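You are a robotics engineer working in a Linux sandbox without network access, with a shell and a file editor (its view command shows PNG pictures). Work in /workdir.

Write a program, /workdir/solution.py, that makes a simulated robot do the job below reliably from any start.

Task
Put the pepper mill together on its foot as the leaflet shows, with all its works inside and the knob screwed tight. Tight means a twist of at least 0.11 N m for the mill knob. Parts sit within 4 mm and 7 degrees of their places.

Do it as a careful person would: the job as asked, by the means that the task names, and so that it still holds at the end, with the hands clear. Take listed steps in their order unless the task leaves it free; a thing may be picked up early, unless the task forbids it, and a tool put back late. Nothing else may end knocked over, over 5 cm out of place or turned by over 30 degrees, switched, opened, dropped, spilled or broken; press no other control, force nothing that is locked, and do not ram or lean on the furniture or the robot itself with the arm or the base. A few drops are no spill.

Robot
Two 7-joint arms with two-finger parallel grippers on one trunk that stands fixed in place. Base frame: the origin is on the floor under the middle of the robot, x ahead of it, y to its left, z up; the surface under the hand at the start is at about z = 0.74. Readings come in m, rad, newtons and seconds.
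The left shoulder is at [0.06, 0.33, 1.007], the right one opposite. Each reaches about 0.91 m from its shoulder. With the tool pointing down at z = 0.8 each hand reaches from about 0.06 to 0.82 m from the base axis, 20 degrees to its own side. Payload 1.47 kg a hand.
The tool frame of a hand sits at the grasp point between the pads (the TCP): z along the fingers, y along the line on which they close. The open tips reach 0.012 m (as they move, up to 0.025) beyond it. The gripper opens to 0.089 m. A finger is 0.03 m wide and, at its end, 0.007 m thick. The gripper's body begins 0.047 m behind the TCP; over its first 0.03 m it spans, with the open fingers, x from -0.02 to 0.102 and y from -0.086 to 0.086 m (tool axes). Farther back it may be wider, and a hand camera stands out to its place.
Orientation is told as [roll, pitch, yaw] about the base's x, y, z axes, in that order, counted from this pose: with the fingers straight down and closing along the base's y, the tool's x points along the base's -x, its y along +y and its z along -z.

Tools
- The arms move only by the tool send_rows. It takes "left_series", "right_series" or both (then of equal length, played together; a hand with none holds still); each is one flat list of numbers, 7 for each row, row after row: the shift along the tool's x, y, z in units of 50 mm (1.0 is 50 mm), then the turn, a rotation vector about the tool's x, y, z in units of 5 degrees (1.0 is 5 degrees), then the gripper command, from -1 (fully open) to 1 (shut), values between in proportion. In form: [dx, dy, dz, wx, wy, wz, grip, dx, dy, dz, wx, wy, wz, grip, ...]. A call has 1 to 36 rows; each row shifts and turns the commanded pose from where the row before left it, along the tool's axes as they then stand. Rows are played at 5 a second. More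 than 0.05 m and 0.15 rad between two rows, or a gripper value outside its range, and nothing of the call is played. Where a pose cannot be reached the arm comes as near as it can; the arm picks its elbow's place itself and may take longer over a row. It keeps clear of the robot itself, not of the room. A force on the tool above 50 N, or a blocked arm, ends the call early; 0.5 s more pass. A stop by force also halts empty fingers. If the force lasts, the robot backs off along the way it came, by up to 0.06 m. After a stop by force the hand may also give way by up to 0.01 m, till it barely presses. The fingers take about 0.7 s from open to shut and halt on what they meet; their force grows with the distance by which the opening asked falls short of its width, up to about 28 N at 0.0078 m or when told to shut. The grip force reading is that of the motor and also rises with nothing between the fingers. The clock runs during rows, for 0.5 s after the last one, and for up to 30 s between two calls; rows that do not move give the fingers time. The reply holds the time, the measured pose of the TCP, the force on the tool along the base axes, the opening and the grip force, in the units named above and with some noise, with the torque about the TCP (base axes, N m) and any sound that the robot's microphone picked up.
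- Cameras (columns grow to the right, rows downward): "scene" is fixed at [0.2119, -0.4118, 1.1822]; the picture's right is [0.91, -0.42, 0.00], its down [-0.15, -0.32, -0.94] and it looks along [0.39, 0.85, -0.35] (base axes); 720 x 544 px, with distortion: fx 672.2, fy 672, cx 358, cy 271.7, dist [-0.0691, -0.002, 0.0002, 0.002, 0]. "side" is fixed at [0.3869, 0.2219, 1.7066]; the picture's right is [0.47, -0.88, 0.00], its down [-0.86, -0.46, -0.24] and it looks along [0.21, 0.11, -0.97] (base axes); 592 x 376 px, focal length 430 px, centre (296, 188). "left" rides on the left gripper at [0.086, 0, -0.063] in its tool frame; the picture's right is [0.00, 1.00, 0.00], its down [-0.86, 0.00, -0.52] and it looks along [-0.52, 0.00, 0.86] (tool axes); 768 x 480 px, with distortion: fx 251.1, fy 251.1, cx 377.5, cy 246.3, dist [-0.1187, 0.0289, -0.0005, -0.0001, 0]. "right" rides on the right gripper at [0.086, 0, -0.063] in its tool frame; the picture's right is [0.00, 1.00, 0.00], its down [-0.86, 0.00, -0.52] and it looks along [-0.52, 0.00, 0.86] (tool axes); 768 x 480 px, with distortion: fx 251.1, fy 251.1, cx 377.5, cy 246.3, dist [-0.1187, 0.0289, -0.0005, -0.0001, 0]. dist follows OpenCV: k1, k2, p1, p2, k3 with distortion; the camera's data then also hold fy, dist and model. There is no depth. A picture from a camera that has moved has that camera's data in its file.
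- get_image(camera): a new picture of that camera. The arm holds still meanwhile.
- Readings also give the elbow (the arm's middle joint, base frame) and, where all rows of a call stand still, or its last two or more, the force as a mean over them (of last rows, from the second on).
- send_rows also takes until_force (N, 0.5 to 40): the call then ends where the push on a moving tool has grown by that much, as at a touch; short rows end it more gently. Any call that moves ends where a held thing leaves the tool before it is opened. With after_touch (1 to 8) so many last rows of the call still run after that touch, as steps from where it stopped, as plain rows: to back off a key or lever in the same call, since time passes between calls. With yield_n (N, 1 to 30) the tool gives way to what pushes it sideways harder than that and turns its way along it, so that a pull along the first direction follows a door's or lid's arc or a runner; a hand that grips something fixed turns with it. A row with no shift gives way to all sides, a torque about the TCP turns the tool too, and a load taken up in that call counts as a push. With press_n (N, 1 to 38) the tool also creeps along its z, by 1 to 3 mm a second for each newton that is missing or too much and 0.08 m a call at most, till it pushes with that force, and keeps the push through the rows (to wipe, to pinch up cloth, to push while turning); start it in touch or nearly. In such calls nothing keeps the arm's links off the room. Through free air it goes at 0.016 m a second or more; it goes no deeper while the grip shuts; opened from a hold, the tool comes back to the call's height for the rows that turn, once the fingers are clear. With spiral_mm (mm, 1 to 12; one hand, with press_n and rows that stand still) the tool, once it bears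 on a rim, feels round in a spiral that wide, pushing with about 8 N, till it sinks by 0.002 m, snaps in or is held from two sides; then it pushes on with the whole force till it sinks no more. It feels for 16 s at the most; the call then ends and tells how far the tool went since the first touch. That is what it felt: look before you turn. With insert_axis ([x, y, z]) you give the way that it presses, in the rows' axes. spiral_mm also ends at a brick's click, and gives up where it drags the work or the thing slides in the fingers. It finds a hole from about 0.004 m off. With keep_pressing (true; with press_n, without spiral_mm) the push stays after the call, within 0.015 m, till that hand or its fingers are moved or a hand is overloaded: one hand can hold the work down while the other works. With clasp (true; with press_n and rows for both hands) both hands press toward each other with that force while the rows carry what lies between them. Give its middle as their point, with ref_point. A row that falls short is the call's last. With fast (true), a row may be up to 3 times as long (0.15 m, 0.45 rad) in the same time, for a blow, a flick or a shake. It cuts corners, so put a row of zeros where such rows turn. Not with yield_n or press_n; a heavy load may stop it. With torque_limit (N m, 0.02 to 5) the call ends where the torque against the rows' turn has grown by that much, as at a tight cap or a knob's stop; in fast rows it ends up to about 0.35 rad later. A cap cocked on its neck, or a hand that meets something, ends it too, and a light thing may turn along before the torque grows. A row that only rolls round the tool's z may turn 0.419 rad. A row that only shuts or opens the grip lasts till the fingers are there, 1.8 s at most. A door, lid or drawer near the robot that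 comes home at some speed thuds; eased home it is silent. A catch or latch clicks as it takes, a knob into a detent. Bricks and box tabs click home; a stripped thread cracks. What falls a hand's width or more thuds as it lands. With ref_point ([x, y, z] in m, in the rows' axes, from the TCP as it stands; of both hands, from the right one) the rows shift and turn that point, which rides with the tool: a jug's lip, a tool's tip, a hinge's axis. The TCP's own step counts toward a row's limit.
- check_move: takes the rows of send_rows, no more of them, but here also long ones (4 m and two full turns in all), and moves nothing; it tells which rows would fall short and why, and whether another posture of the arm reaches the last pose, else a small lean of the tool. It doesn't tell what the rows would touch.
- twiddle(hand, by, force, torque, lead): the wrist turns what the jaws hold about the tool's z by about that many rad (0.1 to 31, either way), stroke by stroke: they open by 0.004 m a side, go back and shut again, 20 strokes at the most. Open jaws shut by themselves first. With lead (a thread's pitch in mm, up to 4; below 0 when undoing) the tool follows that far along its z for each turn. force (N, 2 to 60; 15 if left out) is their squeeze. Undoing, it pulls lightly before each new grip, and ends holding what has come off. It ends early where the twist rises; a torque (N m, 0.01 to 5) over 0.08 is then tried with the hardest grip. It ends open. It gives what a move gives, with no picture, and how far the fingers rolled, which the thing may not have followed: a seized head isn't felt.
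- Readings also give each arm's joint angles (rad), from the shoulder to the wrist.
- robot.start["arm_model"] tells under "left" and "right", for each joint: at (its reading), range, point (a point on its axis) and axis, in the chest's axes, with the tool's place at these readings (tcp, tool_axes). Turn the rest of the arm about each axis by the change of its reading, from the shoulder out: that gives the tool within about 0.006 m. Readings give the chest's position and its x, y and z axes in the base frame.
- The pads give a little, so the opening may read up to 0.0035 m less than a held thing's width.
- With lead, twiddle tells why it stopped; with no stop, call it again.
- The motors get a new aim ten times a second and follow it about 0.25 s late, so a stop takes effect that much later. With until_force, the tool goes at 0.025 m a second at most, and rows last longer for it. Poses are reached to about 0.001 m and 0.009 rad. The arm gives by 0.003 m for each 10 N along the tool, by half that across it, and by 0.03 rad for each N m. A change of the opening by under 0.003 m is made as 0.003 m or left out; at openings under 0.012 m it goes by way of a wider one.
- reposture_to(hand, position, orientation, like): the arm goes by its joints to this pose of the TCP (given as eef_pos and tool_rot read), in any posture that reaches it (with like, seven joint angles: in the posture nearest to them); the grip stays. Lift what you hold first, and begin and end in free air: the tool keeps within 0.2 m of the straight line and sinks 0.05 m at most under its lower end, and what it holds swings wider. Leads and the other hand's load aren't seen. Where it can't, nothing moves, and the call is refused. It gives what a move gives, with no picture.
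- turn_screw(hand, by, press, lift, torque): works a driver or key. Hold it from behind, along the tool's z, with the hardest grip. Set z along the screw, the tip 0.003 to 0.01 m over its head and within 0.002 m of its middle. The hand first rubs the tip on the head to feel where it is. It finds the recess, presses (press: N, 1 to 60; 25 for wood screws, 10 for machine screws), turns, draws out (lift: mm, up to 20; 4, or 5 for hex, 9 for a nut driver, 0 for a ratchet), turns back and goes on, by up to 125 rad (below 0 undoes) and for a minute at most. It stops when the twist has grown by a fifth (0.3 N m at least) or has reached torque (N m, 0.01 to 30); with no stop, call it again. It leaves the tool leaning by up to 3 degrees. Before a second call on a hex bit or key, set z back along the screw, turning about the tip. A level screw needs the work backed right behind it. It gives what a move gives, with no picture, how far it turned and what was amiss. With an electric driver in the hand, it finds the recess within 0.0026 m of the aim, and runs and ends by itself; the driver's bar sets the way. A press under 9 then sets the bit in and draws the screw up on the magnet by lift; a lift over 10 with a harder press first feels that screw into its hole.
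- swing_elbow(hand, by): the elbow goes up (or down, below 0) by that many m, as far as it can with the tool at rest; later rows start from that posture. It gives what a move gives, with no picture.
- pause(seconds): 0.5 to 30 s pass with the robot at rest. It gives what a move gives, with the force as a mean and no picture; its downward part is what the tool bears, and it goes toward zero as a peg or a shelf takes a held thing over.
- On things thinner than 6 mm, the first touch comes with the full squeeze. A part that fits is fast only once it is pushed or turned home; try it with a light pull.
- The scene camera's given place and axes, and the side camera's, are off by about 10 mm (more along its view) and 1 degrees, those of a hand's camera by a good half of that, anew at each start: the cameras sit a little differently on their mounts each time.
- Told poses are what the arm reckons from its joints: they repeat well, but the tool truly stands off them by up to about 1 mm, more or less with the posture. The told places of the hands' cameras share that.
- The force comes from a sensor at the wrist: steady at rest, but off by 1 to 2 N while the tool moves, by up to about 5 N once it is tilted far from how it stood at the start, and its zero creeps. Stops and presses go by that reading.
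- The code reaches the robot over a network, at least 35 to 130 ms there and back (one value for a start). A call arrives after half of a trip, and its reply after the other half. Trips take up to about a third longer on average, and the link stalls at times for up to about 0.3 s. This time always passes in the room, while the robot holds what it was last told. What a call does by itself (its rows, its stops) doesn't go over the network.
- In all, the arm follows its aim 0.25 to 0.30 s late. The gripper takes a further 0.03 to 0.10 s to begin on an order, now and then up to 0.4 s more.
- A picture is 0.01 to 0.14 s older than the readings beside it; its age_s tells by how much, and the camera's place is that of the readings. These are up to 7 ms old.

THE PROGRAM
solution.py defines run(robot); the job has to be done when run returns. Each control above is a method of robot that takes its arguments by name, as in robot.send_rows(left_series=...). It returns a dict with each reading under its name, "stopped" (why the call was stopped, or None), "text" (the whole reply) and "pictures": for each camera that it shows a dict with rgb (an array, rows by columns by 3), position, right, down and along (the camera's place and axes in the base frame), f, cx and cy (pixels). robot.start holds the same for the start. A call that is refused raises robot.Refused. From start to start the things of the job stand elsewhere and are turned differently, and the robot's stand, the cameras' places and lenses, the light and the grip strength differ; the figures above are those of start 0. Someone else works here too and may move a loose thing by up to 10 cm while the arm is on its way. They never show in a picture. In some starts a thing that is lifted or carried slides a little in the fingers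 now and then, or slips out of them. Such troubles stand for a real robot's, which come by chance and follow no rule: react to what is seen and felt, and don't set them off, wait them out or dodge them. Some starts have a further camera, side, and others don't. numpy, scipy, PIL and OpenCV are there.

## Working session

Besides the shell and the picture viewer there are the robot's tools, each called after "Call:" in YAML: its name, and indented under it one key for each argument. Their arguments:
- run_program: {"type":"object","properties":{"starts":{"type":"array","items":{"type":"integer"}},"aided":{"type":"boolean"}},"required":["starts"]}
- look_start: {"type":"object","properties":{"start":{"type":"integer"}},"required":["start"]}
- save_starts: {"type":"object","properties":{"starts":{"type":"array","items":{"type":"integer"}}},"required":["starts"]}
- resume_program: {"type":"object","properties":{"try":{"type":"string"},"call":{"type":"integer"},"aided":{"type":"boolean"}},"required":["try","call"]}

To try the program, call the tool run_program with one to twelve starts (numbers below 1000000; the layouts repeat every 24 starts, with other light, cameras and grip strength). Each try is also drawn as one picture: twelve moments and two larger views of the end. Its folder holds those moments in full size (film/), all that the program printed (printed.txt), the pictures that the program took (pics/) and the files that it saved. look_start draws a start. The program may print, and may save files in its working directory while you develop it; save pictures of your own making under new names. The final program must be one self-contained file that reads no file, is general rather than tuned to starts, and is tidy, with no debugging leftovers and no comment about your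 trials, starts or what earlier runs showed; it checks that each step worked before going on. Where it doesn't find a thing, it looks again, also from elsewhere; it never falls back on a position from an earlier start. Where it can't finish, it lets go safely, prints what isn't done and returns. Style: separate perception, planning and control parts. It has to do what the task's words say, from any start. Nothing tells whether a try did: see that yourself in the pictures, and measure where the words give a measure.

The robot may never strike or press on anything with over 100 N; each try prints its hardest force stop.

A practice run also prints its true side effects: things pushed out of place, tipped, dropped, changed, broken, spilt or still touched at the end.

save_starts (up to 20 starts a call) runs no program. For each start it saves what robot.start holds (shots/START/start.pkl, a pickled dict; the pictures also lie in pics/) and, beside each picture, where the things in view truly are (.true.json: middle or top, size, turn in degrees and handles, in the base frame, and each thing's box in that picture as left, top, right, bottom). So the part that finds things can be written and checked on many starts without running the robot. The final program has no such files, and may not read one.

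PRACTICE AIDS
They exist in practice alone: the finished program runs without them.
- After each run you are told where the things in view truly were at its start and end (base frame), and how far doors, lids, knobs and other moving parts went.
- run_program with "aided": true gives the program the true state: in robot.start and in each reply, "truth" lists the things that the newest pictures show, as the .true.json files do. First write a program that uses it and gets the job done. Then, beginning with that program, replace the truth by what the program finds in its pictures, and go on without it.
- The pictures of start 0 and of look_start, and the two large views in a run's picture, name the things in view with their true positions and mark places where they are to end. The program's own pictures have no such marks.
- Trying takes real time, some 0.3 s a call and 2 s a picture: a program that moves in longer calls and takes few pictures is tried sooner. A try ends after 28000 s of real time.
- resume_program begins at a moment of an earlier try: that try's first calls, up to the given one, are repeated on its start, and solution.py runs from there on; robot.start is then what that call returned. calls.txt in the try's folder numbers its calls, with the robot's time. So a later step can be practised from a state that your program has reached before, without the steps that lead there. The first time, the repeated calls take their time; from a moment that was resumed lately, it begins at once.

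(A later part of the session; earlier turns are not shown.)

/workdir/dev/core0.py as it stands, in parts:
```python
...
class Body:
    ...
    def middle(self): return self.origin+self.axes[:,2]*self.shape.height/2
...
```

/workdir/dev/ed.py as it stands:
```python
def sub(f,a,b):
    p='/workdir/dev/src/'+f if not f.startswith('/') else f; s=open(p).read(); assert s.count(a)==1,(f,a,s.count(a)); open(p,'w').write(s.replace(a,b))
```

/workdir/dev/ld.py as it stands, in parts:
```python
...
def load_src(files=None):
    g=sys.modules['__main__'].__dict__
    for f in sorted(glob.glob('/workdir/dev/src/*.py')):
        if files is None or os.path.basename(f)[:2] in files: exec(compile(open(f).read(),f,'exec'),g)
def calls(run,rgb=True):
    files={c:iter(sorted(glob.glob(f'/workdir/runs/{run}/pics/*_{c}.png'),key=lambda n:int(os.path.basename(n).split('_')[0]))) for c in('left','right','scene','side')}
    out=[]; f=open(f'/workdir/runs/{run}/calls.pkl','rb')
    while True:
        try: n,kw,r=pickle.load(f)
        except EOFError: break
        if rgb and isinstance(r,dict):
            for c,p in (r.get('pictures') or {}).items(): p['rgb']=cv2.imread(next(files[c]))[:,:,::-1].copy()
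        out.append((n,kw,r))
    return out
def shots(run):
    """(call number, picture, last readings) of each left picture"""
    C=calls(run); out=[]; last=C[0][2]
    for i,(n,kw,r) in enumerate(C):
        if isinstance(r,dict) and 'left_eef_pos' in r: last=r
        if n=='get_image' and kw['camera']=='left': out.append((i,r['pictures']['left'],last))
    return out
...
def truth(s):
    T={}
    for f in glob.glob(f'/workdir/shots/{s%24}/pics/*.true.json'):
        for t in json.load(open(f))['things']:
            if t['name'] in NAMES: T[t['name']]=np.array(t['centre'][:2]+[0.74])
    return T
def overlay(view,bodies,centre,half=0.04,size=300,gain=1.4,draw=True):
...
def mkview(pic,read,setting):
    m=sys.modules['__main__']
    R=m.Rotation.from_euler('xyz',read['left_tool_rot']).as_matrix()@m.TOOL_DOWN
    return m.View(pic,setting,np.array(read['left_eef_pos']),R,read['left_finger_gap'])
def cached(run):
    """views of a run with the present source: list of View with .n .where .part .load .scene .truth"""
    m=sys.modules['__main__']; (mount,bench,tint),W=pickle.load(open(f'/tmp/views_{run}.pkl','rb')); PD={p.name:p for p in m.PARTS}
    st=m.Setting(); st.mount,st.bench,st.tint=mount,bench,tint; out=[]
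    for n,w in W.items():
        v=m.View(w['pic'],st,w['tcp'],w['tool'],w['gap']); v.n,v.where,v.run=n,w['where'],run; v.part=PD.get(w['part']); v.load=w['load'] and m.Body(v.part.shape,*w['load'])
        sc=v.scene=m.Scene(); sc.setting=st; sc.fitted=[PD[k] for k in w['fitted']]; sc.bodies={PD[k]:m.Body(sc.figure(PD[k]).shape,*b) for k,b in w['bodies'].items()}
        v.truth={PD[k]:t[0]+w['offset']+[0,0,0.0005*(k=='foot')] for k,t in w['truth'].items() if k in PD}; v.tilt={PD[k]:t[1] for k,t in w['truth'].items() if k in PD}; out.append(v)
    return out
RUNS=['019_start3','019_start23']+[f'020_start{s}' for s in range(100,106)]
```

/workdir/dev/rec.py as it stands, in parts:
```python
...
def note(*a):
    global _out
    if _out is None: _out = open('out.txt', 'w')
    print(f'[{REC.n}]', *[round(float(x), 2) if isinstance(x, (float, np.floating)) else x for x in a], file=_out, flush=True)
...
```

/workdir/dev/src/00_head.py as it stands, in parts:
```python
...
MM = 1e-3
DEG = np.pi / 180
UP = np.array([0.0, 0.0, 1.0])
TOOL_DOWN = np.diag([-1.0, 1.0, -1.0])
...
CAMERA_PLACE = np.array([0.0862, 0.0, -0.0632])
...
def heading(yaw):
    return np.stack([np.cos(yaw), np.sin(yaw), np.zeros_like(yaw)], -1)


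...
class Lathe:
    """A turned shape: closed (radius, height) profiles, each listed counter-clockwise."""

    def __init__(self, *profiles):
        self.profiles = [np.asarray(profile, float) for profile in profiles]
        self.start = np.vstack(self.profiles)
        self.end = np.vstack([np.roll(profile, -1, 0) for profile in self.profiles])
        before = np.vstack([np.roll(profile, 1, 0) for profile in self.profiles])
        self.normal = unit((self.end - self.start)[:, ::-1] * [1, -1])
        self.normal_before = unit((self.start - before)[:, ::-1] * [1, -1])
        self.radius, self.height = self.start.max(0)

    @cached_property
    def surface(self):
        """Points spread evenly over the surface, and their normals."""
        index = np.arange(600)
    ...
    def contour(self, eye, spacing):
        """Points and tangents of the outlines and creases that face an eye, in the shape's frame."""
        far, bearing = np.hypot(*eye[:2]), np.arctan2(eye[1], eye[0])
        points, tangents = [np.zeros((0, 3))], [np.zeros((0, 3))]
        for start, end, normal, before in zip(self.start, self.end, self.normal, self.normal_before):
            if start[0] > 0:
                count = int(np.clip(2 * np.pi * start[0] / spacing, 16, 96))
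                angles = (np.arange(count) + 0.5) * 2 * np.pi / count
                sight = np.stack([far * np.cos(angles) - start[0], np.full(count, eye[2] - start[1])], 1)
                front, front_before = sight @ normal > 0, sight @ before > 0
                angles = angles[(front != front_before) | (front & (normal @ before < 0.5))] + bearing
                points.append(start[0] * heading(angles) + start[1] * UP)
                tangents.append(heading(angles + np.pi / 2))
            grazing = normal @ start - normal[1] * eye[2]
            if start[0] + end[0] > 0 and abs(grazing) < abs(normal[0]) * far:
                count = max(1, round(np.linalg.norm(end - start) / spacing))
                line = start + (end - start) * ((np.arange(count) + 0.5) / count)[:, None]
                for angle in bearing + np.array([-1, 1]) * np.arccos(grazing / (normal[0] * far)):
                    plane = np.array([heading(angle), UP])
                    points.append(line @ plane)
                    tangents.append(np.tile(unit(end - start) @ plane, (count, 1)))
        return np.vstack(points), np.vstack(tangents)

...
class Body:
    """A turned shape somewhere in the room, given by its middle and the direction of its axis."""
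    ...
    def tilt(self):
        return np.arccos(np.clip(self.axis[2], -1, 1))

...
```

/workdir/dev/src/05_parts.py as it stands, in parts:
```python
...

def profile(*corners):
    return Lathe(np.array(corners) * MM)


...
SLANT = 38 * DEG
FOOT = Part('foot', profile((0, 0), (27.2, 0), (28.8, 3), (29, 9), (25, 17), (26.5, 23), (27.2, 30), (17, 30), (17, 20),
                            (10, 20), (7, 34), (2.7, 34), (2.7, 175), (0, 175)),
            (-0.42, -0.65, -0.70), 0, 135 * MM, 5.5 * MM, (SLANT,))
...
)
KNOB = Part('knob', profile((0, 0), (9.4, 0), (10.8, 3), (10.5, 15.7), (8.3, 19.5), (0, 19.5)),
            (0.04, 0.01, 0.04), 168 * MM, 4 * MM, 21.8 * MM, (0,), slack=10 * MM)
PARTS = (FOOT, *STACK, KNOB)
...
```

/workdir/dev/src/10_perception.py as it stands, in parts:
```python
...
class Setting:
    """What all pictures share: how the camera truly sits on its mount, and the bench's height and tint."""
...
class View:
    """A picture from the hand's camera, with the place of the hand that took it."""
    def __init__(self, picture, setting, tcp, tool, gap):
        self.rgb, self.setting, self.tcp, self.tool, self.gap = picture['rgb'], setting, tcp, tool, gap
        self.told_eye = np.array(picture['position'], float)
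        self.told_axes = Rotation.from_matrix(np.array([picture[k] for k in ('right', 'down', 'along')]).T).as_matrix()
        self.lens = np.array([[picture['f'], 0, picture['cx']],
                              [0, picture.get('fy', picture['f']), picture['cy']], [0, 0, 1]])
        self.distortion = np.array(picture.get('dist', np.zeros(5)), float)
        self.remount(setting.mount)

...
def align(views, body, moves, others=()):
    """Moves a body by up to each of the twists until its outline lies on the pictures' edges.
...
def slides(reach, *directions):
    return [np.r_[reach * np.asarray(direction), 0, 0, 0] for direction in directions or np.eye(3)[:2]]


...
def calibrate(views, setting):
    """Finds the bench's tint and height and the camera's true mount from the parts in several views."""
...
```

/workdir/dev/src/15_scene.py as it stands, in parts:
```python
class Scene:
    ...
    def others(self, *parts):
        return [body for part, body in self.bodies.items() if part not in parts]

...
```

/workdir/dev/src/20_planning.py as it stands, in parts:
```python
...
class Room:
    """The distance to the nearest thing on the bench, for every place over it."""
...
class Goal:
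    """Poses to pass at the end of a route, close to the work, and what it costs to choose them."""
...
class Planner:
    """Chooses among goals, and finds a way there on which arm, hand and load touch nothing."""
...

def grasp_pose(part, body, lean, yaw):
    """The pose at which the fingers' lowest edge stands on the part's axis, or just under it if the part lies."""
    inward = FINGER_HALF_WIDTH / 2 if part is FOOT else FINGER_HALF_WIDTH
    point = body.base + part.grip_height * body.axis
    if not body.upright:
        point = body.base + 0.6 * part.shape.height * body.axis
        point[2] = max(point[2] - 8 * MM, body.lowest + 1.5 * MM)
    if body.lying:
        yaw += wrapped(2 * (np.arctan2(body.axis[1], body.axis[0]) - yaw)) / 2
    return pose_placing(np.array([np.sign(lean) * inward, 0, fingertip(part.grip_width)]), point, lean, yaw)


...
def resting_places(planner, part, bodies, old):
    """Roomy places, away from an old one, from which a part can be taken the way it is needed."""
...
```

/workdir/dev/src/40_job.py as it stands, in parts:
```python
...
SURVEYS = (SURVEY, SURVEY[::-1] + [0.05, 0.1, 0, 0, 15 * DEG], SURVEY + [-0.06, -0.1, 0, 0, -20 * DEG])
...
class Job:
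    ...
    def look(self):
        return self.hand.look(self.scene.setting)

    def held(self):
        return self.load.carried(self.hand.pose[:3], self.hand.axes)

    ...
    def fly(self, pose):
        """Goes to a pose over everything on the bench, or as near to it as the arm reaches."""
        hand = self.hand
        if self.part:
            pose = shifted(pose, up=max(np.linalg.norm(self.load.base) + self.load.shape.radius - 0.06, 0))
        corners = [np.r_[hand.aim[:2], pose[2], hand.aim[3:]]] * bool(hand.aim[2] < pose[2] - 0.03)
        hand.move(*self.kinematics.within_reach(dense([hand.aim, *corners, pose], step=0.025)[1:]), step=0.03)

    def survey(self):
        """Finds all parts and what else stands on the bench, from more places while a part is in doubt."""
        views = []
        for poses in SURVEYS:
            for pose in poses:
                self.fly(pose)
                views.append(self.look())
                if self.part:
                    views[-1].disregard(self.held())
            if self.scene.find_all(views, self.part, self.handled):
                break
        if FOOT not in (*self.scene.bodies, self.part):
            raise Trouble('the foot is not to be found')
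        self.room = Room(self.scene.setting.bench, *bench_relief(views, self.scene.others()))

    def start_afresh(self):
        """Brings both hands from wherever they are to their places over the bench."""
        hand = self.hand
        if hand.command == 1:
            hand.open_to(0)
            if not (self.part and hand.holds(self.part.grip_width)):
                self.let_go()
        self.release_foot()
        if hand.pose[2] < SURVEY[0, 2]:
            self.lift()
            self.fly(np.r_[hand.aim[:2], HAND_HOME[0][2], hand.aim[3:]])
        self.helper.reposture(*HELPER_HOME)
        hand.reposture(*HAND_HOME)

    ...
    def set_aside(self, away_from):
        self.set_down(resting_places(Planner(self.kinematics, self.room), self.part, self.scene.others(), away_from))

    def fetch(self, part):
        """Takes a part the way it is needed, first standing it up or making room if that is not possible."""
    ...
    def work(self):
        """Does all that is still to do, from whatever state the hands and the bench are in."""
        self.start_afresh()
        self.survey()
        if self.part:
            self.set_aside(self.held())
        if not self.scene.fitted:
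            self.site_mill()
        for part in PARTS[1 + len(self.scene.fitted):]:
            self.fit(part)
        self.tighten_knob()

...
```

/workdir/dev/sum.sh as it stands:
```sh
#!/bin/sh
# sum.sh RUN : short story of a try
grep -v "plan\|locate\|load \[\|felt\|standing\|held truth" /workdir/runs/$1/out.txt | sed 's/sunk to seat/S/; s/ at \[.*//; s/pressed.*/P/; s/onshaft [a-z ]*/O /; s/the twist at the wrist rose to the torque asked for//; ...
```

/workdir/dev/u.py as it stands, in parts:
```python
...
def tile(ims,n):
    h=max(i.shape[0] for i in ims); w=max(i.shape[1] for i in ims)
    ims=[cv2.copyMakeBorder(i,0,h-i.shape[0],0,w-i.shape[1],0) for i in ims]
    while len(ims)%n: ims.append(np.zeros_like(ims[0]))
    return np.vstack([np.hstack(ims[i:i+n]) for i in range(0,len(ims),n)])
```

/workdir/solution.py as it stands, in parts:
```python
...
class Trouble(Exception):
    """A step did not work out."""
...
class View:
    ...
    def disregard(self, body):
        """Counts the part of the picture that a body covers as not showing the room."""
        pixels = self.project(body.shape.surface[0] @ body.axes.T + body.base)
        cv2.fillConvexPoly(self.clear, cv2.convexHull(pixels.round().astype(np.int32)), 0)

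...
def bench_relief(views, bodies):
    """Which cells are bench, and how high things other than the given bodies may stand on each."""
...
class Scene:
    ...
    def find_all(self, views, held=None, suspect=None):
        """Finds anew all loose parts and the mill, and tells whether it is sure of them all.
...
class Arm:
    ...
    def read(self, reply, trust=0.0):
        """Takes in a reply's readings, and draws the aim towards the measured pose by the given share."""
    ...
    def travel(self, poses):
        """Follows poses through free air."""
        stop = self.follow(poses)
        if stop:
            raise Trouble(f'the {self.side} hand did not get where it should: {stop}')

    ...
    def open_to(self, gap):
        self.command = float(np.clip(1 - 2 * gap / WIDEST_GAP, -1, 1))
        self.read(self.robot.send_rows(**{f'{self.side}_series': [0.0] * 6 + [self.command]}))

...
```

View /tmp/a.png

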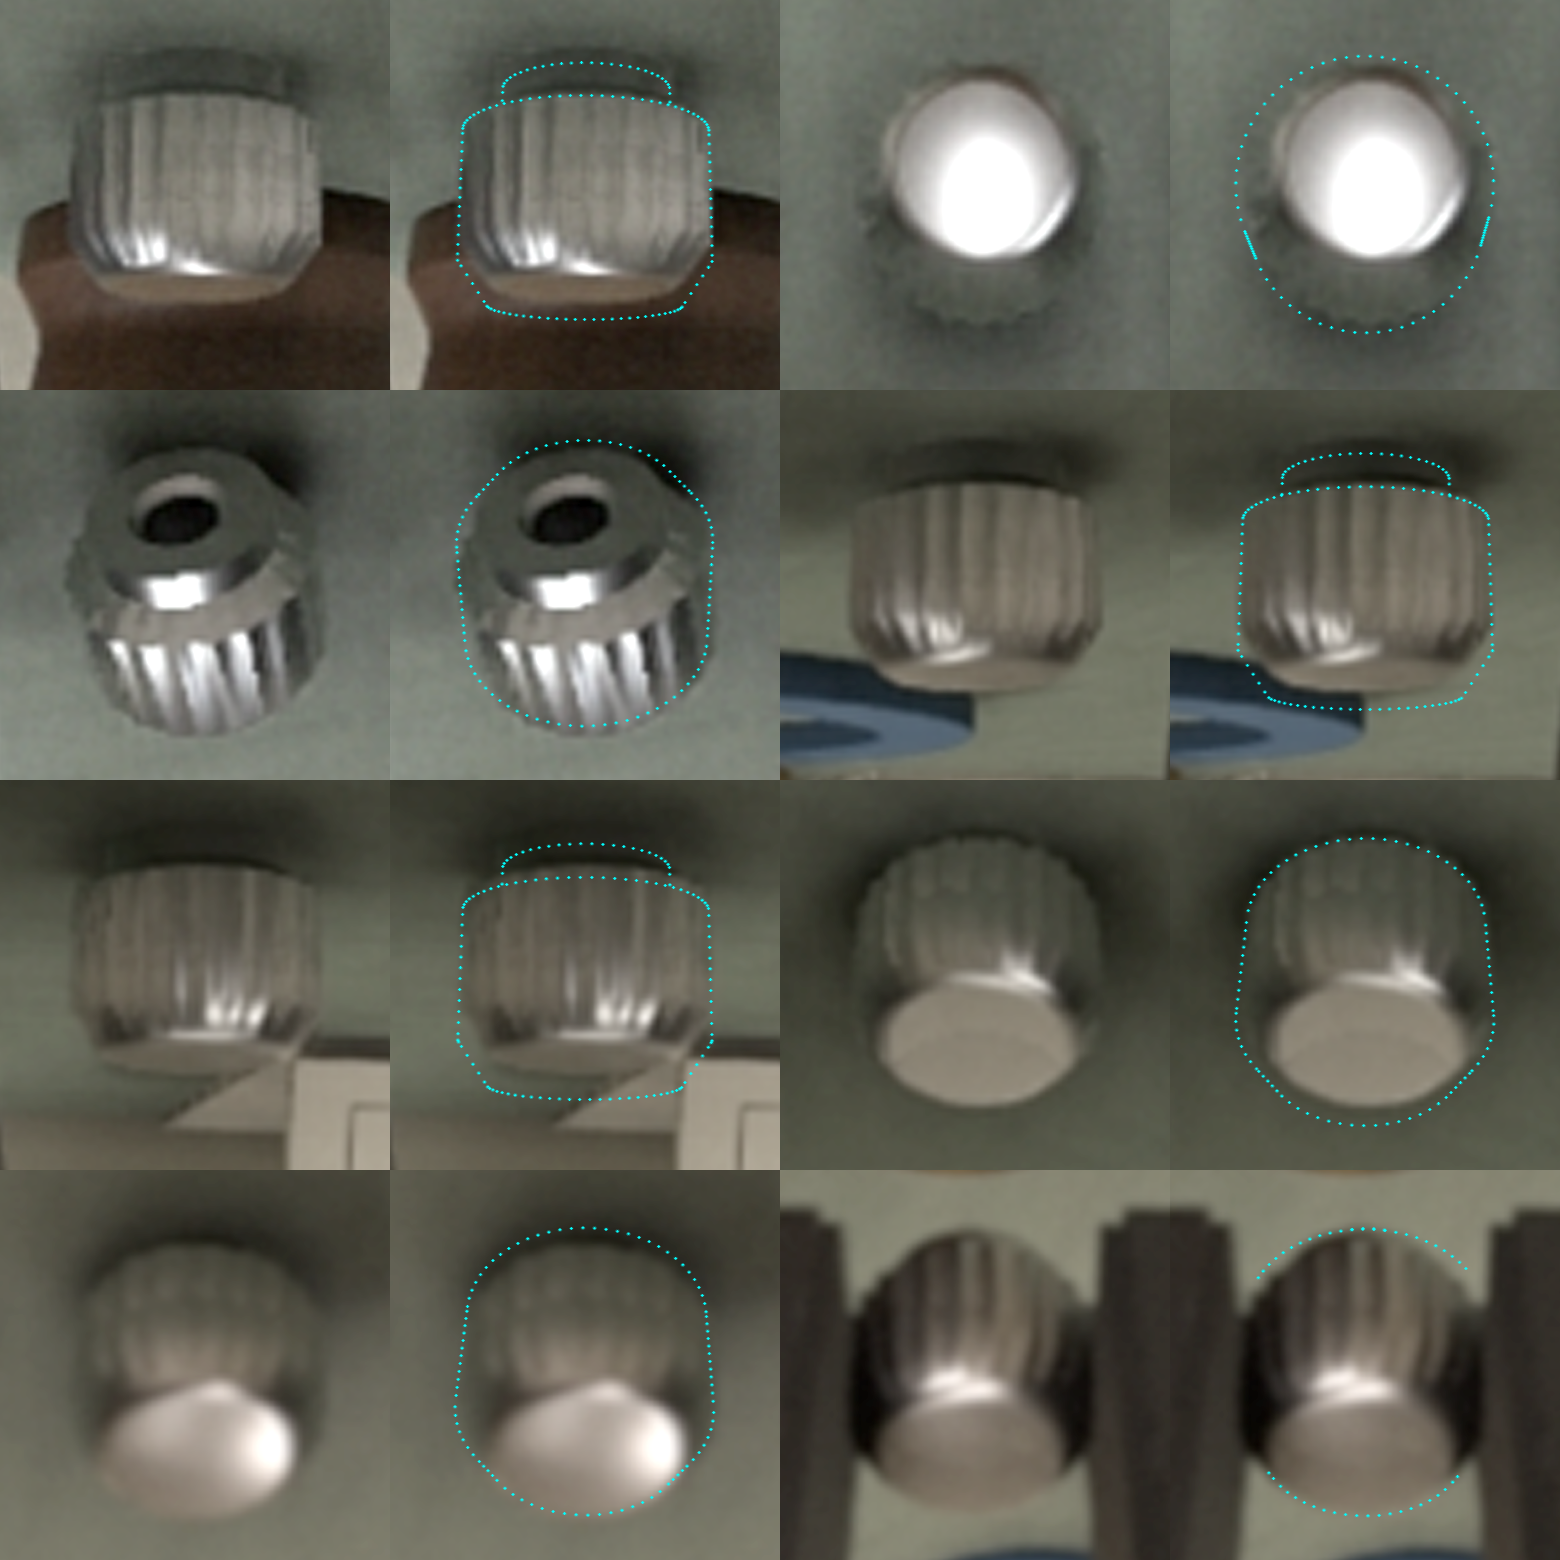

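```bash
cd /workdir; python3 - <<'EOF'
import sys; sys.path.insert(0,'dev')
from ed import sub
sub('00_head.py','''    """A turned shape: closed (radius, height) profiles, each listed counter-clockwise."""

    def __init__(self, *profiles):
        self.profiles =''','''    """A turned shape: closed (radius, height) profiles, each listed counter-clockwise.

    Corners that are sharper than the crease angle show as lines on it.
    """

    def __init__(self, *profiles, crease=60 * DEG):
        self.crease, self.profiles = crease,''')
sub('00_head.py',"(front & (normal @ before < 0.5))","(front & (normal @ before < np.cos(self.crease)))")
sub('05_parts.py','''def profile(*corners):
    return Lathe(np.array(corners) * MM)''','''def profile(*corners, **options):
    return Lathe(np.array(corners) * MM, **options)''')
EOF
cat > dev/t_knob4.py <<'EOF'
import sys; sys.path.insert(0,'/workdir/dev')
from ld import *
load_src()
V=[]
for run in RUNS+['021_start105','021_start106','021_start107']:
    for v in cached(run):
        if v.where=='take' and KNOB in v.truth and np.linalg.norm(v.truth[KNOB]-v.tcp)<0.1 and v.gap>0.03 and v.tilt[KNOB]<3: V.append(v)
print(len(V))
def mk(p): return profile((0,0),(p[0],0),(p[0],p[1]),(p[2],p[1]),(p[2],p[3]),(p[4],p[5]),(0,19.5),crease=25*DEG)
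def score(sh,show=False):
    S=[];E=[]
    for v in V:
        t=v.truth[KNOB].copy(); t[2]=v.setting.bench+9.75*MM
        b,s=align([v],Body(sh,t),slides(1.5*MM)+slides(MM,UP)); S.append(s); E.append((b.middle-t)@np.c_[heading(np.arctan2(*v.tool[1::-1,1])-np.pi/2),v.tool[:,1],UP]*1e3)
    if show: print(np.round(S,2),np.mean(E,0),np.std(E,0))
    return np.mean(S)
score(KNOB.shape,True)
p=np.array([8.7,5,10.9,15.8,7.9,18.3]); best=score(mk(p),True)
for step in (0.6,0.3):
  for it in range(2):
    for i in range(6):
        for d in (step,-step):
            q=p.copy(); q[i]+=d; s=score(mk(q))
            if s>best: p,best=q,s; break
    print(p,best)
score(mk(p),True)
EOF
python3 dev/t_knob4.py
```

```text
45
[0.49 0.41 0.49 0.42 0.36 0.47 0.52 0.39 0.35 0.46 0.37 0.36 0.48 0.41 0.4  0.52 0.4  0.56 0.48 0.42 0.4  0.41 0.44 0.42 0.43 0.54 0.51 0.39 0.37 0.49 0.46 0.47 0.48
 0.34 0.49 0.42 0.39 0.32 0.42 0.42 0.35 0.39 0.57 0.46 0.28] [-0.07  0.09  0.04] [0.71 0.7  0.35]
[0.33 0.39 0.48 0.52 0.41 0.32 0.53 0.39 0.48 0.46 0.36 0.4  0.49 0.54 0.37 0.62 0.47 0.39 0.38 0.32 0.29 0.46 0.48 0.4  0.37 0.46 0.44 0.33 0.37 0.55 0.52 0.38 0.54
 0.42 0.43 0.53 0.42 0.37 0.41 0.46 0.45 0.37 0.58 0.56 0.34] [0.39 0.13 0.42] [0.62 0.64 0.37]
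[ 8.1  5.  10.9 15.2  8.5 18.9] 0.4543975408404968
[ 8.1  5.  10.9 15.8  7.9 18.9] 0.47186915304122123
[ 8.1  5.  10.9 15.5  7.9 19.2] 0.47349517540316166
[ 8.1  5.  10.9 15.5  7.9 19.2] 0.47349517540316166
[0.44 0.46 0.48 0.54 0.4  0.34 0.57 0.35 0.47 0.47 0.36 0.41 0.49 0.51 0.43 0.63 0.51 0.5  0.43 0.43 0.42 0.45 0.51 0.42 0.51 0.47 0.52 0.53 0.44 0.55 0.57 0.41 0.54
 0.5  0.57 0.53 0.42 0.42 0.51 0.45 0.44 0.41 0.6  0.57 0.34] [0.34 0.14 0.3 ] [0.59 0.63 0.31]
```

```bash
cd /workdir; cat > dev/t_knob5.py <<'EOF'
import sys; sys.path.insert(0,'/workdir/dev')
from ld import *
load_src()
V=[]
for run in RUNS+['021_start105','021_start106','021_start107']:
    for v in cached(run):
        if v.where=='take' and KNOB in v.truth and np.linalg.norm(v.truth[KNOB]-v.tcp)<0.1 and v.gap>0.03 and v.tilt[KNOB]<3: V.append(v)
def mk(p,c): return profile((0,0),(p[0],0),(p[0],p[1]),(p[2],p[1]),(p[2],p[3]),(p[4],p[5]),(0,19.5),crease=c*DEG)
p=[8.2,5,10.9,15.5,7.9,19.1]
for name,sh in (('old',KNOB.shape),('25',mk(p,25)),('45',mk(p,45))):
  for reach in (12,6,0):
    rng=np.random.default_rng(0); E=[];S=[]
    for v in V*2:
        t=v.truth[KNOB].copy(); t[2]=v.setting.bench+9.75*MM
        b=Body(sh,t+np.r_[rng.normal(0,1.5*MM,2),0]); o=v.scene.others(KNOB)
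        if reach: b,_=align([v],b,slides(reach*MM),o)
        b,s=align([v],b,slides(4*MM)+slides(2*MM,UP),o); E.append((b.middle-t)*1e3); S.append(s)
    E=np.array(E); d=np.hypot(E[:,0],E[:,1]); print(name,reach,'xy med',np.median(d).round(2),'worst',np.sort(d)[-6:].round(1),'z',np.abs(E[:,2]).max().round(1),'support min',np.sort(S)[:3].round(2))
EOF
python3 dev/t_knob5.py
```

```text
old 12 xy med 2.46 worst [14.2 14.2 14.3 16.2 17.8 17.8] z 1.2 support min [0.31 0.31 0.31]
old 6 xy med 2.42 worst [5.7 6.  6.4 6.4 6.9 6.9] z 1.7 support min [0.31 0.31 0.32]
old 0 xy med 1.95 worst [3.4 3.7 3.8 3.8 3.8 6.4] z 2.1 support min [0.29 0.3  0.34]
25 12 xy med 1.58 worst [2.9 2.9 3.  3.  3.2 3.2] z 1.4 support min [0.23 0.24 0.33]
25 6 xy med 1.58 worst [2.7 2.8 2.8 2.9 2.9 3. ] z 1.4 support min [0.23 0.23 0.33]
25 0 xy med 1.37 worst [2.1 2.3 2.3 2.3 2.5 2.6] z 1.2 support min [0.22 0.34 0.35]
45 12 xy med 1.6 worst [2.6 2.8 2.8 2.9 3.  3. ] z 1.1 support min [0.23 0.24 0.36]
45 6 xy med 1.58 worst [2.5 2.5 2.8 2.8 3.  3. ] z 1.1 support min [0.23 0.23 0.36]
45 0 xy med 1.35 worst [2.  2.1 2.2 2.3 2.3 2.6] z 1.2 support min [0.22 0.34 0.36]
```

```bash
cd /workdir; python3 - <<'EOF'
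import sys; sys.path.insert(0,'dev')
from ed import sub
sub('05_parts.py',"profile((0, 0), (9.4, 0), (10.8, 3), (10.5, 15.7), (8.3, 19.5), (0, 19.5)),",
"""profile((4.5, 0), (8.2, 0), (8.2, 5), (10.9, 5), (10.9, 15.5), (7.9, 19.1), (0, 19.5), (0, 10),
                            (3.2, 10), (3.2, 1.5), crease=45 * DEG),""")
sub('20_planning.py','''def grasp_pose(part, body, lean, yaw):''','''def viewing_goals(kinematics, body):
    """For each of four sides of a body, poses from which the camera sees it from close by."""
    top = np.r_[body.middle[:2], 2 * body.middle[2] - body.lowest]
    return [[Goal([np.r_[top + rise * UP, lean, yaw]], abs(index - 4) / 4 + 12 * rise + abs(lean))
             for (index, yaw), rise, lean in itertools.product(enumerate(yaws), (0.05, 0.09, 0.17), (0, SLANT, -SLANT))]
            for yaws in np.split(kinematics.yaws(top), 4)]


def grasp_pose(part, body, lean, yaw):''')
s=open('dev/src/40_job.py').read()
a=s.index('    def survey(self):'); b=s.index('    def start_afresh')
s=s[:a]+'''    def look_around(self, pose):
        self.fly(pose)
        view = self.look()
        if self.part:
            view.disregard(self.held())
        return view

    def look_closely(self, part):
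        views = []
        for goals in viewing_goals(self.kinematics, self.scene.bodies[part])[::-1]:
            plan = self.plan(goals)
            if plan:
                self.hand.travel(plan.route)
                views.append(self.look())
        return views

    def survey(self):
        """Finds all parts and what else stands on the bench.

        It looks from more places while a part is in doubt, and from close by at one that may have fallen.
        """
        scene, views = self.scene, []
        for poses in SURVEYS:
            views += [self.look_around(pose) for pose in poses]
            if scene.find_all(views, self.part, self.handled):
                break
        if FOOT not in (*scene.bodies, self.part):
            raise Trouble('the foot is not to be found')
        self.room = Room(scene.setting.bench, *bench_relief(views, scene.others()))
        doubted = [part for part, body in scene.bodies.items() if part is self.handled or not body.upright]
        if doubted and not self.part:
            scene.find_all(views + [view for part in doubted for view in self.look_closely(part)], None, self.handled)

'''+s[b:]
open('dev/src/40_job.py','w').write(s)
sub('40_job.py',"""            self.set_aside(self.held())
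""","""            self.set_aside(self.held())
            self.survey()
""")
EOF
cat > dev/exp_drop.py <<'EOF'


def run(robot):
    job = Job(robot); rng = np.random.default_rng(int(abs(robot.start['left_eef_pos'][0]) * 1e4)); PD = {p.name: p for p in PARTS}
    job.start_afresh(); job.survey()
    for name in DROPS:
        part = PD[name]
        for _ in range(4):
            try:
                job.fetch(part); break
            except Trouble as t:
                job.start_afresh(); job.survey()
                if job.part: job.set_aside(job.held()); job.survey()
        else: continue
        note('DROP', name)
        try:
            hand = job.hand
            spots = resting_places(Planner(job.kinematics, job.room), part, job.scene.others(), job.held())
            goals = [Goal([np.r_[s + rng.uniform(0.06, 0.16) * UP, rng.uniform(-50, 50) * DEG, y]], rng.random() * 3) for s in spots for y in job.kinematics.yaws(s)[::3]]
            hand.travel(job.plan(goals).route)
            hand.open_to(hand.gap + 0.02); job.part = job.load = None
            robot.pause(seconds=2)
        except Trouble: pass
        job.start_afresh(); job.survey()
EOF
cat > dev/exp.sh <<'EOF'
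# exp.sh EXP.py 'python line' : dev build with another run()
cd /workdir; cat dev/src/*.py > solution.py; echo "$2" >> solution.py; cat $1 dev/rec.py >> solution.py; python3 -c "import solution"
EOF
sh dev/exp.sh dev/exp_drop.py "DROPS=['knob','head','knob','barrel','spring','knob','collar','ring burr','knob']"
```

```text
(no output)
```

Call:
run_program:
  starts: [108,109]
  aided: true

```text
start 108: the program ran to its end; ended at 945 s after 403 calls; force stops 0; side effects: none; picture: runs/022_start108/film.png
truly, at the start (base frame, m): mill foot middle [0.737, 0.138, 0.827], turned 23.0 degrees; ring burr middle [0.769, 0.269, 0.749], turned -133.0 degrees; mill spring middle [0.663, 0.222, 0.748], turned 154.0 degrees; shaft guide middle [0.714, -0.024, 0.744], turned 60.0 degrees; maple band middle [0.547, 0.226, 0.746], turned 180.0 degrees; mill barrel middle [0.537, 0.003, 0.775], turned -116.0 degrees; mill collar middle [0.749, 0.37, 0.748], turned -52.0 degrees; drive disc middle [0.631, 0.404, 0.744], turned 122.0 degrees; mill head middle [0.632, 0.497, 0.759], turned -75.0 degrees; brass spacer middle [0.665, 0.293, 0.744], turned -92.0 degrees; mill knob middle [0.548, 0.461, 0.75], turned -166.0 degrees; cork collar middle [0.58, -0.118, 0.744], turned -90.0 degrees; clamp knob middle [0.555, -0.21, 0.749], turned -90.0 degrees; tea light holder middle [0.61, 0.667, 0.749], turned -90.0 degrees; clamp knob middle [0.555, -0.276, 0.749], turned -90.0 degrees; rim pad middle [0.73, -0.128, 0.744], turned -90.0 degrees
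truly, at the end (base frame, m): mill foot middle [0.737, 0.138, 0.827], turned 23.0 degrees; ring burr middle [0.585, 0.293, 0.749], turned -98.0 degrees; mill spring middle [0.555, 0.351, 0.747], turned -16.0 degrees; shaft guide middle [0.714, -0.024, 0.744], turned 60.0 degrees; maple band middle [0.547, 0.226, 0.746], turned 180.0 degrees; mill barrel middle [0.571, 0.089, 0.775], turned -143.0 degrees; mill collar middle [0.528, 0.61, 0.748], turned 104.0 degrees; drive disc middle [0.631, 0.404, 0.744], turned 122.0 degrees; mill head middle [0.616, 0.589, 0.759], turned -121.0 degrees; brass spacer middle [0.665, 0.293, 0.744], turned -92.0 degrees; mill knob middle [0.649, 0.491, 0.75], turned 25.0 degrees; pepper mill leaflet middle [0.878, 0.285, 0.887], turned -91.0 degrees; tea light holder middle [0.61, 0.667, 0.749], turned -90.0 degrees; tea light holder middle [0.72, 0.667, 0.749], turned -90.0 degrees; small tenoned bowl middle [0.595, -0.731, 0.77], turned -90.0 degrees; gift box inner wall middle [0.665, 0.76, 0.741], turned to 0.0 degrees (shut 90.0, open 0.0)
truly, parts that move: gift box inner wall turns from 90 (shut) to 0 (open) degrees: 0 at the start, 0 to 0 on the way, 0 at the end; gift box wall top turns from 90 (shut) to 0 (open) degrees: -0 at the start, -0 to -0 on the way, -0 at the end; gift box left front ear turns from 90 (shut) to 0 (open) degrees: -0 at the start, -0 to -0 on the way, -0 at the end; gift box front wall turns from 90 (shut) to 0 (open) degrees: -0 at the start, -0 to -0 on the way, -0 at the end

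start 109: the program ran to its end; ended at 2197 s after 796 calls; force stops 0; side effects: mill spring on the floor; mill knob on the floor; picture: runs/022_start109/film.png
truly, at the start (base frame, m): mill foot middle [0.681, 0.501, 0.827], turned -30.0 degrees; ring burr middle [0.544, 0.036, 0.749], turned 146.0 degrees; mill spring middle [0.664, 0.291, 0.748], turned -23.0 degrees; shaft guide middle [0.573, 0.491, 0.744], turned 95.0 degrees; maple band middle [0.548, 0.565, 0.746], turned 52.0 degrees; mill barrel middle [0.677, 0.089, 0.775], turned -138.0 degrees; mill collar middle [0.563, 0.154, 0.748], turned -14.0 degrees; drive disc middle [0.58, 0.24, 0.744], turned -22.0 degrees; mill head middle [0.688, 0.22, 0.759], turned 16.0 degrees; brass spacer middle [0.812, -0.012, 0.744], turned -137.0 degrees; mill knob middle [0.677, 0.393, 0.75], turned -177.0 degrees; tea light holder middle [0.61, 0.667, 0.749], turned -90.0 degrees; cork collar middle [0.58, -0.118, 0.744], turned -90.0 degrees; clamp knob middle [0.555, -0.21, 0.749], turned -90.0 degrees
truly, at the end (base frame, m): mill foot middle [0.681, 0.501, 0.827], turned -30.0 degrees; ring burr middle [0.544, 0.036, 0.749], turned 146.0 degrees; mill spring middle [0.014, -0.498, 0.007], turned -29.0 degrees; shaft guide middle [0.549, 0.513, 0.744], turned 102.0 degrees; maple band middle [0.548, 0.565, 0.746], turned 52.0 degrees; mill barrel middle [0.648, 0.223, 0.775], turned -139.0 degrees; mill collar middle [0.584, 0.02, 0.748], turned -125.0 degrees; drive disc middle [0.58, 0.24, 0.744], turned -22.0 degrees; mill head middle [0.545, 0.443, 0.759], turned 23.0 degrees; brass spacer middle [0.812, -0.012, 0.744], turned -137.0 degrees; mill knob middle [0.259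, 0.757, 0.01], turned 153.0 degrees; tea light holder middle [0.61, 0.667, 0.749], turned -90.0 degrees; pepper mill leaflet middle [0.82, 0.356, 0.887], turned -85.0 degrees; tea light holder middle [0.72, 0.667, 0.749], turned -90.0 degrees; gift box inner wall middle [0.665, 0.76, 0.741], turned to 0.0 degrees (shut 90.0, open 0.0); gift box wall top middle [0.665, 0.787, 0.741], turned to -0.0 degrees (shut 90.0, open 0.0)
truly, parts that move: gift box inner wall turns from 90 (shut) to 0 (open) degrees: 0 at the start, 0 to 0 on the way, 0 at the end; gift box wall top turns from 90 (shut) to 0 (open) degrees: -0 at the start, -0 to -0 on the way, -0 at the end
```

```bash
cd /workdir; for s in 108 109; do echo == $s; sh dev/sum.sh 022_start$s | sed 's/suspect//; s/fitted 0//; s/missing \[\]//; s/ O .*//' | cut -c1-220; done
```

```text
== 108

[16] survey 7 True  None   []
[16] take knob DROP knob
[47] survey 7 True  knob   [('knob', ([533., 596., 750.]), 0, [0.533, 0.596, 0.75], 0)]
[55] survey 11 False  knob  missing ['knob'] []
[55] take head DROP head
[86] survey 7 True  head   [('head', ([616., 590., 759.]), 0, [0.616, 0.589, 0.759], 0)]
[94] survey 11 True  head   [('head', ([616., 590., 759.]), 0, [0.616, 0.589, 0.759], 0)]
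[94] take knob DROP knob
[125] survey 7 True  knob   [('knob', ([577., 448., 750.]), 0, [0.576, 0.447, 0.75], 0)]
[133] survey 11 False  knob  missing ['knob'] []
[133] take barrel DROP barrel
[164] survey 7 True  barrel   [('barrel', ([571., 90., 775.]), 0, [0.571, 0.089, 0.775], 0)]
[172] survey 11 True  barrel   [('barrel', ([571., 90., 775.]), 0, [0.571, 0.089, 0.775], 0)]
[172] take spring DROP spring
[203] survey 7 True  spring   [('spring', ([554., 352., 747.]), 92, [0.555, 0.351, 0.747], 90)]
[211] survey 11 False  spring   [('spring', ([557., 352., 747.]), 85, [0.555, 0.351, 0.747], 90)]
[211] take knob DROP knob
[242] survey 7 True  knob   [('knob', ([506., 458., 750.]), 0, [0.506, 0.457, 0.75], 0), ('spring', ([557., 353., 747.]), 87, [0.555, 0.351, 0.747], 90)]
[259] survey 15 False  knob  missing ['knob'] [('spring', ([555., 351., 748.]), 101, [0.555, 0.351, 0.747], 90)]
[259] take collar DROP collar
[290] survey 7 True  collar   [('collar', ([528., 611., 748.]), 180, [0.528, 0.61, 0.748], 180), ('spring', ([557., 353., 747.]), 87, [0.555, 0.351, 0.747], 90)]
[307] survey 15 False  collar   [('collar', ([529., 611., 748.]), 180, [0.528, 0.61, 0.748], 180), ('spring', ([556., 352., 747.]), 93, [0.555, 0.351, 0.747], 90), ('knob', ([507., 457., 752.]), 84, [0.506, 0.457, 0.75],
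[307] take ring burr DROP ring burr
[338] survey 7 True  ring burr   [('ring burr', ([585., 294., 749.]), 0, [0.585, 0.293, 0.749], 180), ('spring', ([557., 352., 747.]), 88, [0.555, 0.351, 0.747], 90)]
[355] survey 15 False  ring burr  missing ['ring burr'] [('collar', ([529., 611., 748.]), 180, [0.528, 0.61, 0.748], 180), ('spring', ([556., 350., 747.]), 88, [0.555, 0.351, 0.747], 90)]
[355] take knob DROP knob
[386] survey 7 True  knob   [('knob', ([650., 492., 750.]), 0, [0.649, 0.491, 0.75], 0), ('spring', ([555., 352., 747.]), 89, [0.555, 0.351, 0.747], 90)]
[403] survey 15 False  knob  missing ['knob'] [('collar', ([528., 611., 748.]), 180, [0.528, 0.61, 0.748], 180), ('spring', ([556., 352., 747.]), 91, [0.555, 0.351, 0.747], 90)] cpu 220.32 calls 403
== 109

[16] survey 7 True  None   []
[16] take knob DROP knob
[47] survey 7 True  knob   [('knob', ([591., 373., 750.]), 0, [0.592, 0.371, 0.752], 132)]
[55] survey 11 False  knob  missing ['knob'] []
[55] take head DROP head
[86] survey 7 True  head   [('head', ([595., 470., 759.]), 180, [0.596, 0.47, 0.759], 180)]
[94] survey 11 False  head  missing ['head'] []
[94] take knob DROP knob
[125] survey 7 True  knob   [('knob', ([582., 396., 751.]), 90, [0.581, 0.394, 0.751], 90)]
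[133] survey 11 False  knob   [('knob', ([580., 394., 751.]), 89, [0.581, 0.394, 0.751], 90), ('head', ([544., 444., 759.]), 180, [0.545, 0.443, 0.759], 180)]
[133] take barrel DROP barrel
[164] survey 7 True  barrel   [('barrel', ([646., 223., 775.]), 0, [0.648, 0.223, 0.775], 0), ('knob', ([583., 396., 751.]), 92, [0.581, 0.394, 0.751], 90), ('spring', ([579., 390., 748.]), 103, [0.664, 0.291, 0.748], 0)
[190] survey 19 False  barrel  missing ['ring burr'] [('barrel', ([646., 223., 775.]), 0, [0.648, 0.223, 0.775], 0), ('head', ([544., 444., 759.]), 180, [0.545, 0.443, 0.759], 180), ('knob', ([580., 394., 751.]), 90, [0.
[190] take spring DROP spring
[221] survey 7 True  spring   [('knob', ([583., 397., 751.]), 87, [0.581, 0.394, 0.751], 90), ('spring', ([578., 389., 749.]), 107, [0.014, -0.498, 0.007], 90)]
[238] survey 15 False  spring   [('head', ([544., 444., 759.]), 180, [0.545, 0.443, 0.759], 180), ('spring', ([578., 389., 749.]), 107, [0.014, -0.498, 0.007], 90), ('ring burr', ([543., 43., 757.]), 95, [0.544, 0.036, 0
[238] take knob set_down knob
[267] survey 7 True  knob   [('knob', ([524., 329., 750.]), 0, [0.523, 0.327, 0.751], 90), ('spring', ([520., 324., 748.]), 99, [0.014, -0.498, 0.007], 90)]
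[284] survey 15 False  knob   [('knob', ([522., 327., 751.]), 91, [0.523, 0.327, 0.751], 90), ('spring', ([522., 323., 749.]), 63, [0.014, -0.498, 0.007], 90), ('head', ([545., 443., 759.]), 180, [0.545, 0.443, 0.759], 1
[284] take knob set_down knob
[313] survey 7 False  knob  missing ['spring'] [('knob', ([621., 348., 750.]), 0, [0.621, 0.344, 0.75], 0)]
[327] survey 14 False  knob   [('knob', ([621., 348., 750.]), 0, [0.621, 0.344, 0.75], 0), ('spring', ([616., 353., 748.]), 100, [0.014, -0.498, 0.007], 90)]
[341] survey 21 False  knob  missing ['spring'] [('knob', ([620., 345., 750.]), 0, [0.621, 0.344, 0.75], 0)]
[349] survey 25 False  knob  missing ['spring'] [('head', ([544., 444., 759.]), 180, [0.545, 0.443, 0.759], 180), ('knob', ([620., 344., 750.]), 0, [0.621, 0.344, 0.75], 0)]
[349] take knob DROP knob
[380] survey 7 False  knob   [('knob', ([689., 403., 750.]), 0, [0.691, 0.403, 0.75], 0), ('spring', ([693., 401., 748.]), 82, [0.014, -0.498, 0.007], 90)]
[394] survey 14 False  knob   [('knob', ([689., 404., 750.]), 0, [0.691, 0.403, 0.75], 0), ('spring', ([689., 403., 747.]), 96, [0.014, -0.498, 0.007], 90)]
[408] survey 21 False  knob   [('head', ([544., 444., 759.]), 180, [0.545, 0.443, 0.759], 180), ('knob', ([690., 405., 750.]), 0, [0.691, 0.403, 0.75], 0), ('spring', ([689., 403., 747.]), 96, [0.014, -0.498, 0.007], 90)
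[425] survey 29 False  knob  missing ['spring', 'knob'] [('head', ([544., 444., 759.]), 180, [0.545, 0.443, 0.759], 180)]
[425] take collar DROP collar
[456] survey 7 False  collar   [('collar', ([583., 20., 748.]), 180, [0.584, 0.02, 0.748], 180), ('spring', ([693., 401., 747.]), 83, [0.014, -0.498, 0.007], 90)]
[470] survey 14 False  collar   [('collar', ([582., 20., 748.]), 180, [0.584, 0.02, 0.748], 180), ('spring', ([686., 403., 747.]), 84, [0.014, -0.498, 0.007], 90)]
[484] survey 21 False  collar   [('head', ([544., 444., 759.]), 180, [0.545, 0.443, 0.759], 180), ('collar', ([582., 20., 748.]), 0, [0.584, 0.02, 0.748], 180), ('spring', ([686., 403., 747.]), 84, [0.014, -0.498, 0.007]
[504] survey 30 False  collar  missing ['ring burr', 'spring', 'collar'] [('head', ([544., 444., 759.]), 180, [0.545, 0.443, 0.759], 180)]
[504] TROUBLE the ring burr is not to be found
[522] survey 7 False  collar   [('collar', ([583., 20., 748.]), 180, [0.584, 0.02, 0.748], 180), ('spring', ([693., 400., 747.]), 82, [0.014, -0.498, 0.007], 90)]
[536] survey 14 False  collar  missing ['spring'] [('collar', ([582., 20., 748.]), 180, [0.584, 0.02, 0.748], 180)]
[550] survey 21 False  collar  missing ['spring'] [('collar', ([582., 20., 748.]), 0, [0.584, 0.02, 0.748], 180)]
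[558] survey 25 False  collar  missing ['ring burr', 'spring', 'collar'] []
[558] TROUBLE the ring burr is not to be found
[576] survey 7 False  collar   [('collar', ([583., 21., 748.]), 0, [0.584, 0.02, 0.748], 180), ('spring', ([690., 399., 748.]), 101, [0.014, -0.498, 0.007], 90)]
[590] survey 14 False  collar  missing ['spring'] [('collar', ([582., 20., 748.]), 180, [0.584, 0.02, 0.748], 180)]
[604] survey 21 False  collar  missing ['spring'] [('collar', ([582., 20., 748.]), 0, [0.584, 0.02, 0.748], 180)]
[612] survey 25 False  collar  missing ['ring burr', 'spring', 'collar'] []
[612] TROUBLE the ring burr is not to be found
[630] survey 7 False  collar   [('collar', ([582., 20., 748.]), 180, [0.584, 0.02, 0.748], 180), ('spring', ([693., 400., 748.]), 79, [0.014, -0.498, 0.007], 90)]
[644] survey 14 False  collar   [('collar', ([582., 20., 748.]), 180, [0.584, 0.02, 0.748], 180), ('spring', ([692., 400., 747.]), 87, [0.014, -0.498, 0.007], 90)]
[658] survey 21 False  collar  missing ['spring'] [('head', ([544., 444., 759.]), 180, [0.545, 0.443, 0.759], 180), ('collar', ([582., 20., 748.]), 0, [0.584, 0.02, 0.748], 180)]
[675] survey 29 False  collar  missing ['ring burr', 'spring', 'collar'] [('head', ([544., 444., 759.]), 180, [0.545, 0.443, 0.759], 180)]
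[675] TROUBLE the ring burr is not to be found
[693] survey 7 False  collar   [('collar', ([583., 20., 748.]), 180, [0.584, 0.02, 0.748], 180), ('spring', ([693., 400., 748.]), 82, [0.014, -0.498, 0.007], 90)]
[707] survey 14 False  collar   [('collar', ([582., 20., 748.]), 180, [0.584, 0.02, 0.748], 180), ('knob', ([688., 406., 752.]), 81, [0.691, 0.403, 0.75], 0)]
[721] survey 21 False  collar  missing ['spring'] [('collar', ([582., 20., 748.]), 0, [0.584, 0.02, 0.748], 180)]
[729] survey 25 False  collar  missing ['ring burr', 'spring', 'collar'] []
[729] take knob DROP knob
[740] TROUBLE what the left hand held has slipped out of it
[760] survey 7 False  knob  missing ['spring', 'knob'] []
[774] survey 14 False  knob  missing ['spring', 'knob'] []
[788] survey 21 False  knob  missing ['spring', 'knob'] [('head', ([544., 444., 759.]), 180, [0.545, 0.443, 0.759], 180)]
[796] survey 25 False  knob  missing ['spring', 'knob'] [('head', ([544., 444., 759.]), 180, [0.545, 0.443, 0.759], 180)] cpu 815.83 calls 796
```

```bash
cd /workdir; cat > dev/fastviews.py <<'EOF'
"""fastviews.py RUN... : caches all left views of runs without replaying them (.n .truth .tilt only)"""
import sys; sys.path.insert(0,'/workdir/dev')
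from ld import *
load_src()
for run in sys.argv[1:]:
    C=calls(run); st=Setting(); W={}; V=[]; last=C[0][2]; known={}
    for i,(n,kw,r) in enumerate(C):
        if not isinstance(r,dict): continue
        if 'left_eef_pos' in r and n!='get_image': last=r
        if n=='get_image':
            pic=r['pictures']['left']; R=Rotation.from_euler('xyz',last['left_tool_rot']).as_matrix()@TOOL_DOWN
            tcp=np.array(pic['position'])-R@CAMERA_PLACE
            known.update({t['name'].replace('mill ',''):(np.array(t['centre']),t.get('tilt')) for t in r.get('truth') or [] if 'centre' in t})
            W[i]=dict(where='',pic=pic,tcp=tcp,tool=R,gap=last['left_finger_gap'],offset=tcp-last['left_eef_pos'],part=None,load=None,fitted=[],bodies={},truth=dict(known))
            if len(V)<7: V.append(View(pic,st,tcp,R,last['left_finger_gap']))
    calibrate(V,st)
    pickle.dump(((st.mount,st.bench,st.tint),W),open(f'/tmp/views_{run}.pkl','wb')); print(run,len(W))
EOF
python3 dev/fastviews.py 022_start108;  python3 dev/fastviews.py 022_start109
cat >> dev/ld.py <<'EOF'
def close_groups(run):
    """(part, truth middle, tilt, close views, survey views before) of each close inspection"""
    V=cached(run); out=[]; cur=None
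    for i,v in enumerate(V):
        near=[p for p,t in v.truth.items() if np.hypot(*(t-v.tcp)[:2])<0.009 and 0.045<v.tcp[2]-t[2]<0.22]
        if near and cur and cur[0] is near[0] and v.n-cur[3][-1].n<=4: cur[3].append(v)
        elif near: cur=[near[0],v.truth[near[0]],v.tilt[near[0]],[v]]; out.append(cur)
        else: cur=None
    return [g for g in out if len(g[3])>=3]
EOF
cat > dev/t_close.py <<'EOF'
import sys; sys.path.insert(0,'/workdir/dev')
from ld import *
load_src()
T=[]; seen=set()
for run in ['022_start108','022_start109']:
    for p,t,tilt,W in close_groups(run):
        key=(run,p.name,tuple(np.round(t,2)))
        if key in seen: continue
        seen.add(key); print(run,W[0].n,p.name,tilt,len(W))
        T+=[overlay(v,[],t,max(p.shape.radius,p.shape.height/2)*1.7,195,1.1,draw=False) for v in (W+W)[:4]]
cv2.imwrite('/tmp/a.png',tile(T[:64],8))
EOF
python3 dev/t_close.py
```

```text
022_start108 149
022_start109 332
022_start108 49 knob 0 4
022_start108 88 head 0 4
022_start108 127 knob 0 4
022_start108 166 barrel 0 4
022_start108 205 spring 90 4
022_start108 244 knob 0 4
022_start108 292 collar 180 4
022_start108 340 ring burr 180 4
022_start108 388 knob 0 4
022_start109 49 knob 132 4
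022_start109 127 knob 90 4
022_start109 166 barrel 0 4
022_start109 269 knob 90 9
022_start109 343 knob 0 5
022_start109 410 head 180 4
022_start109 419 knob 0 4
022_start109 495 collar 180 4
```

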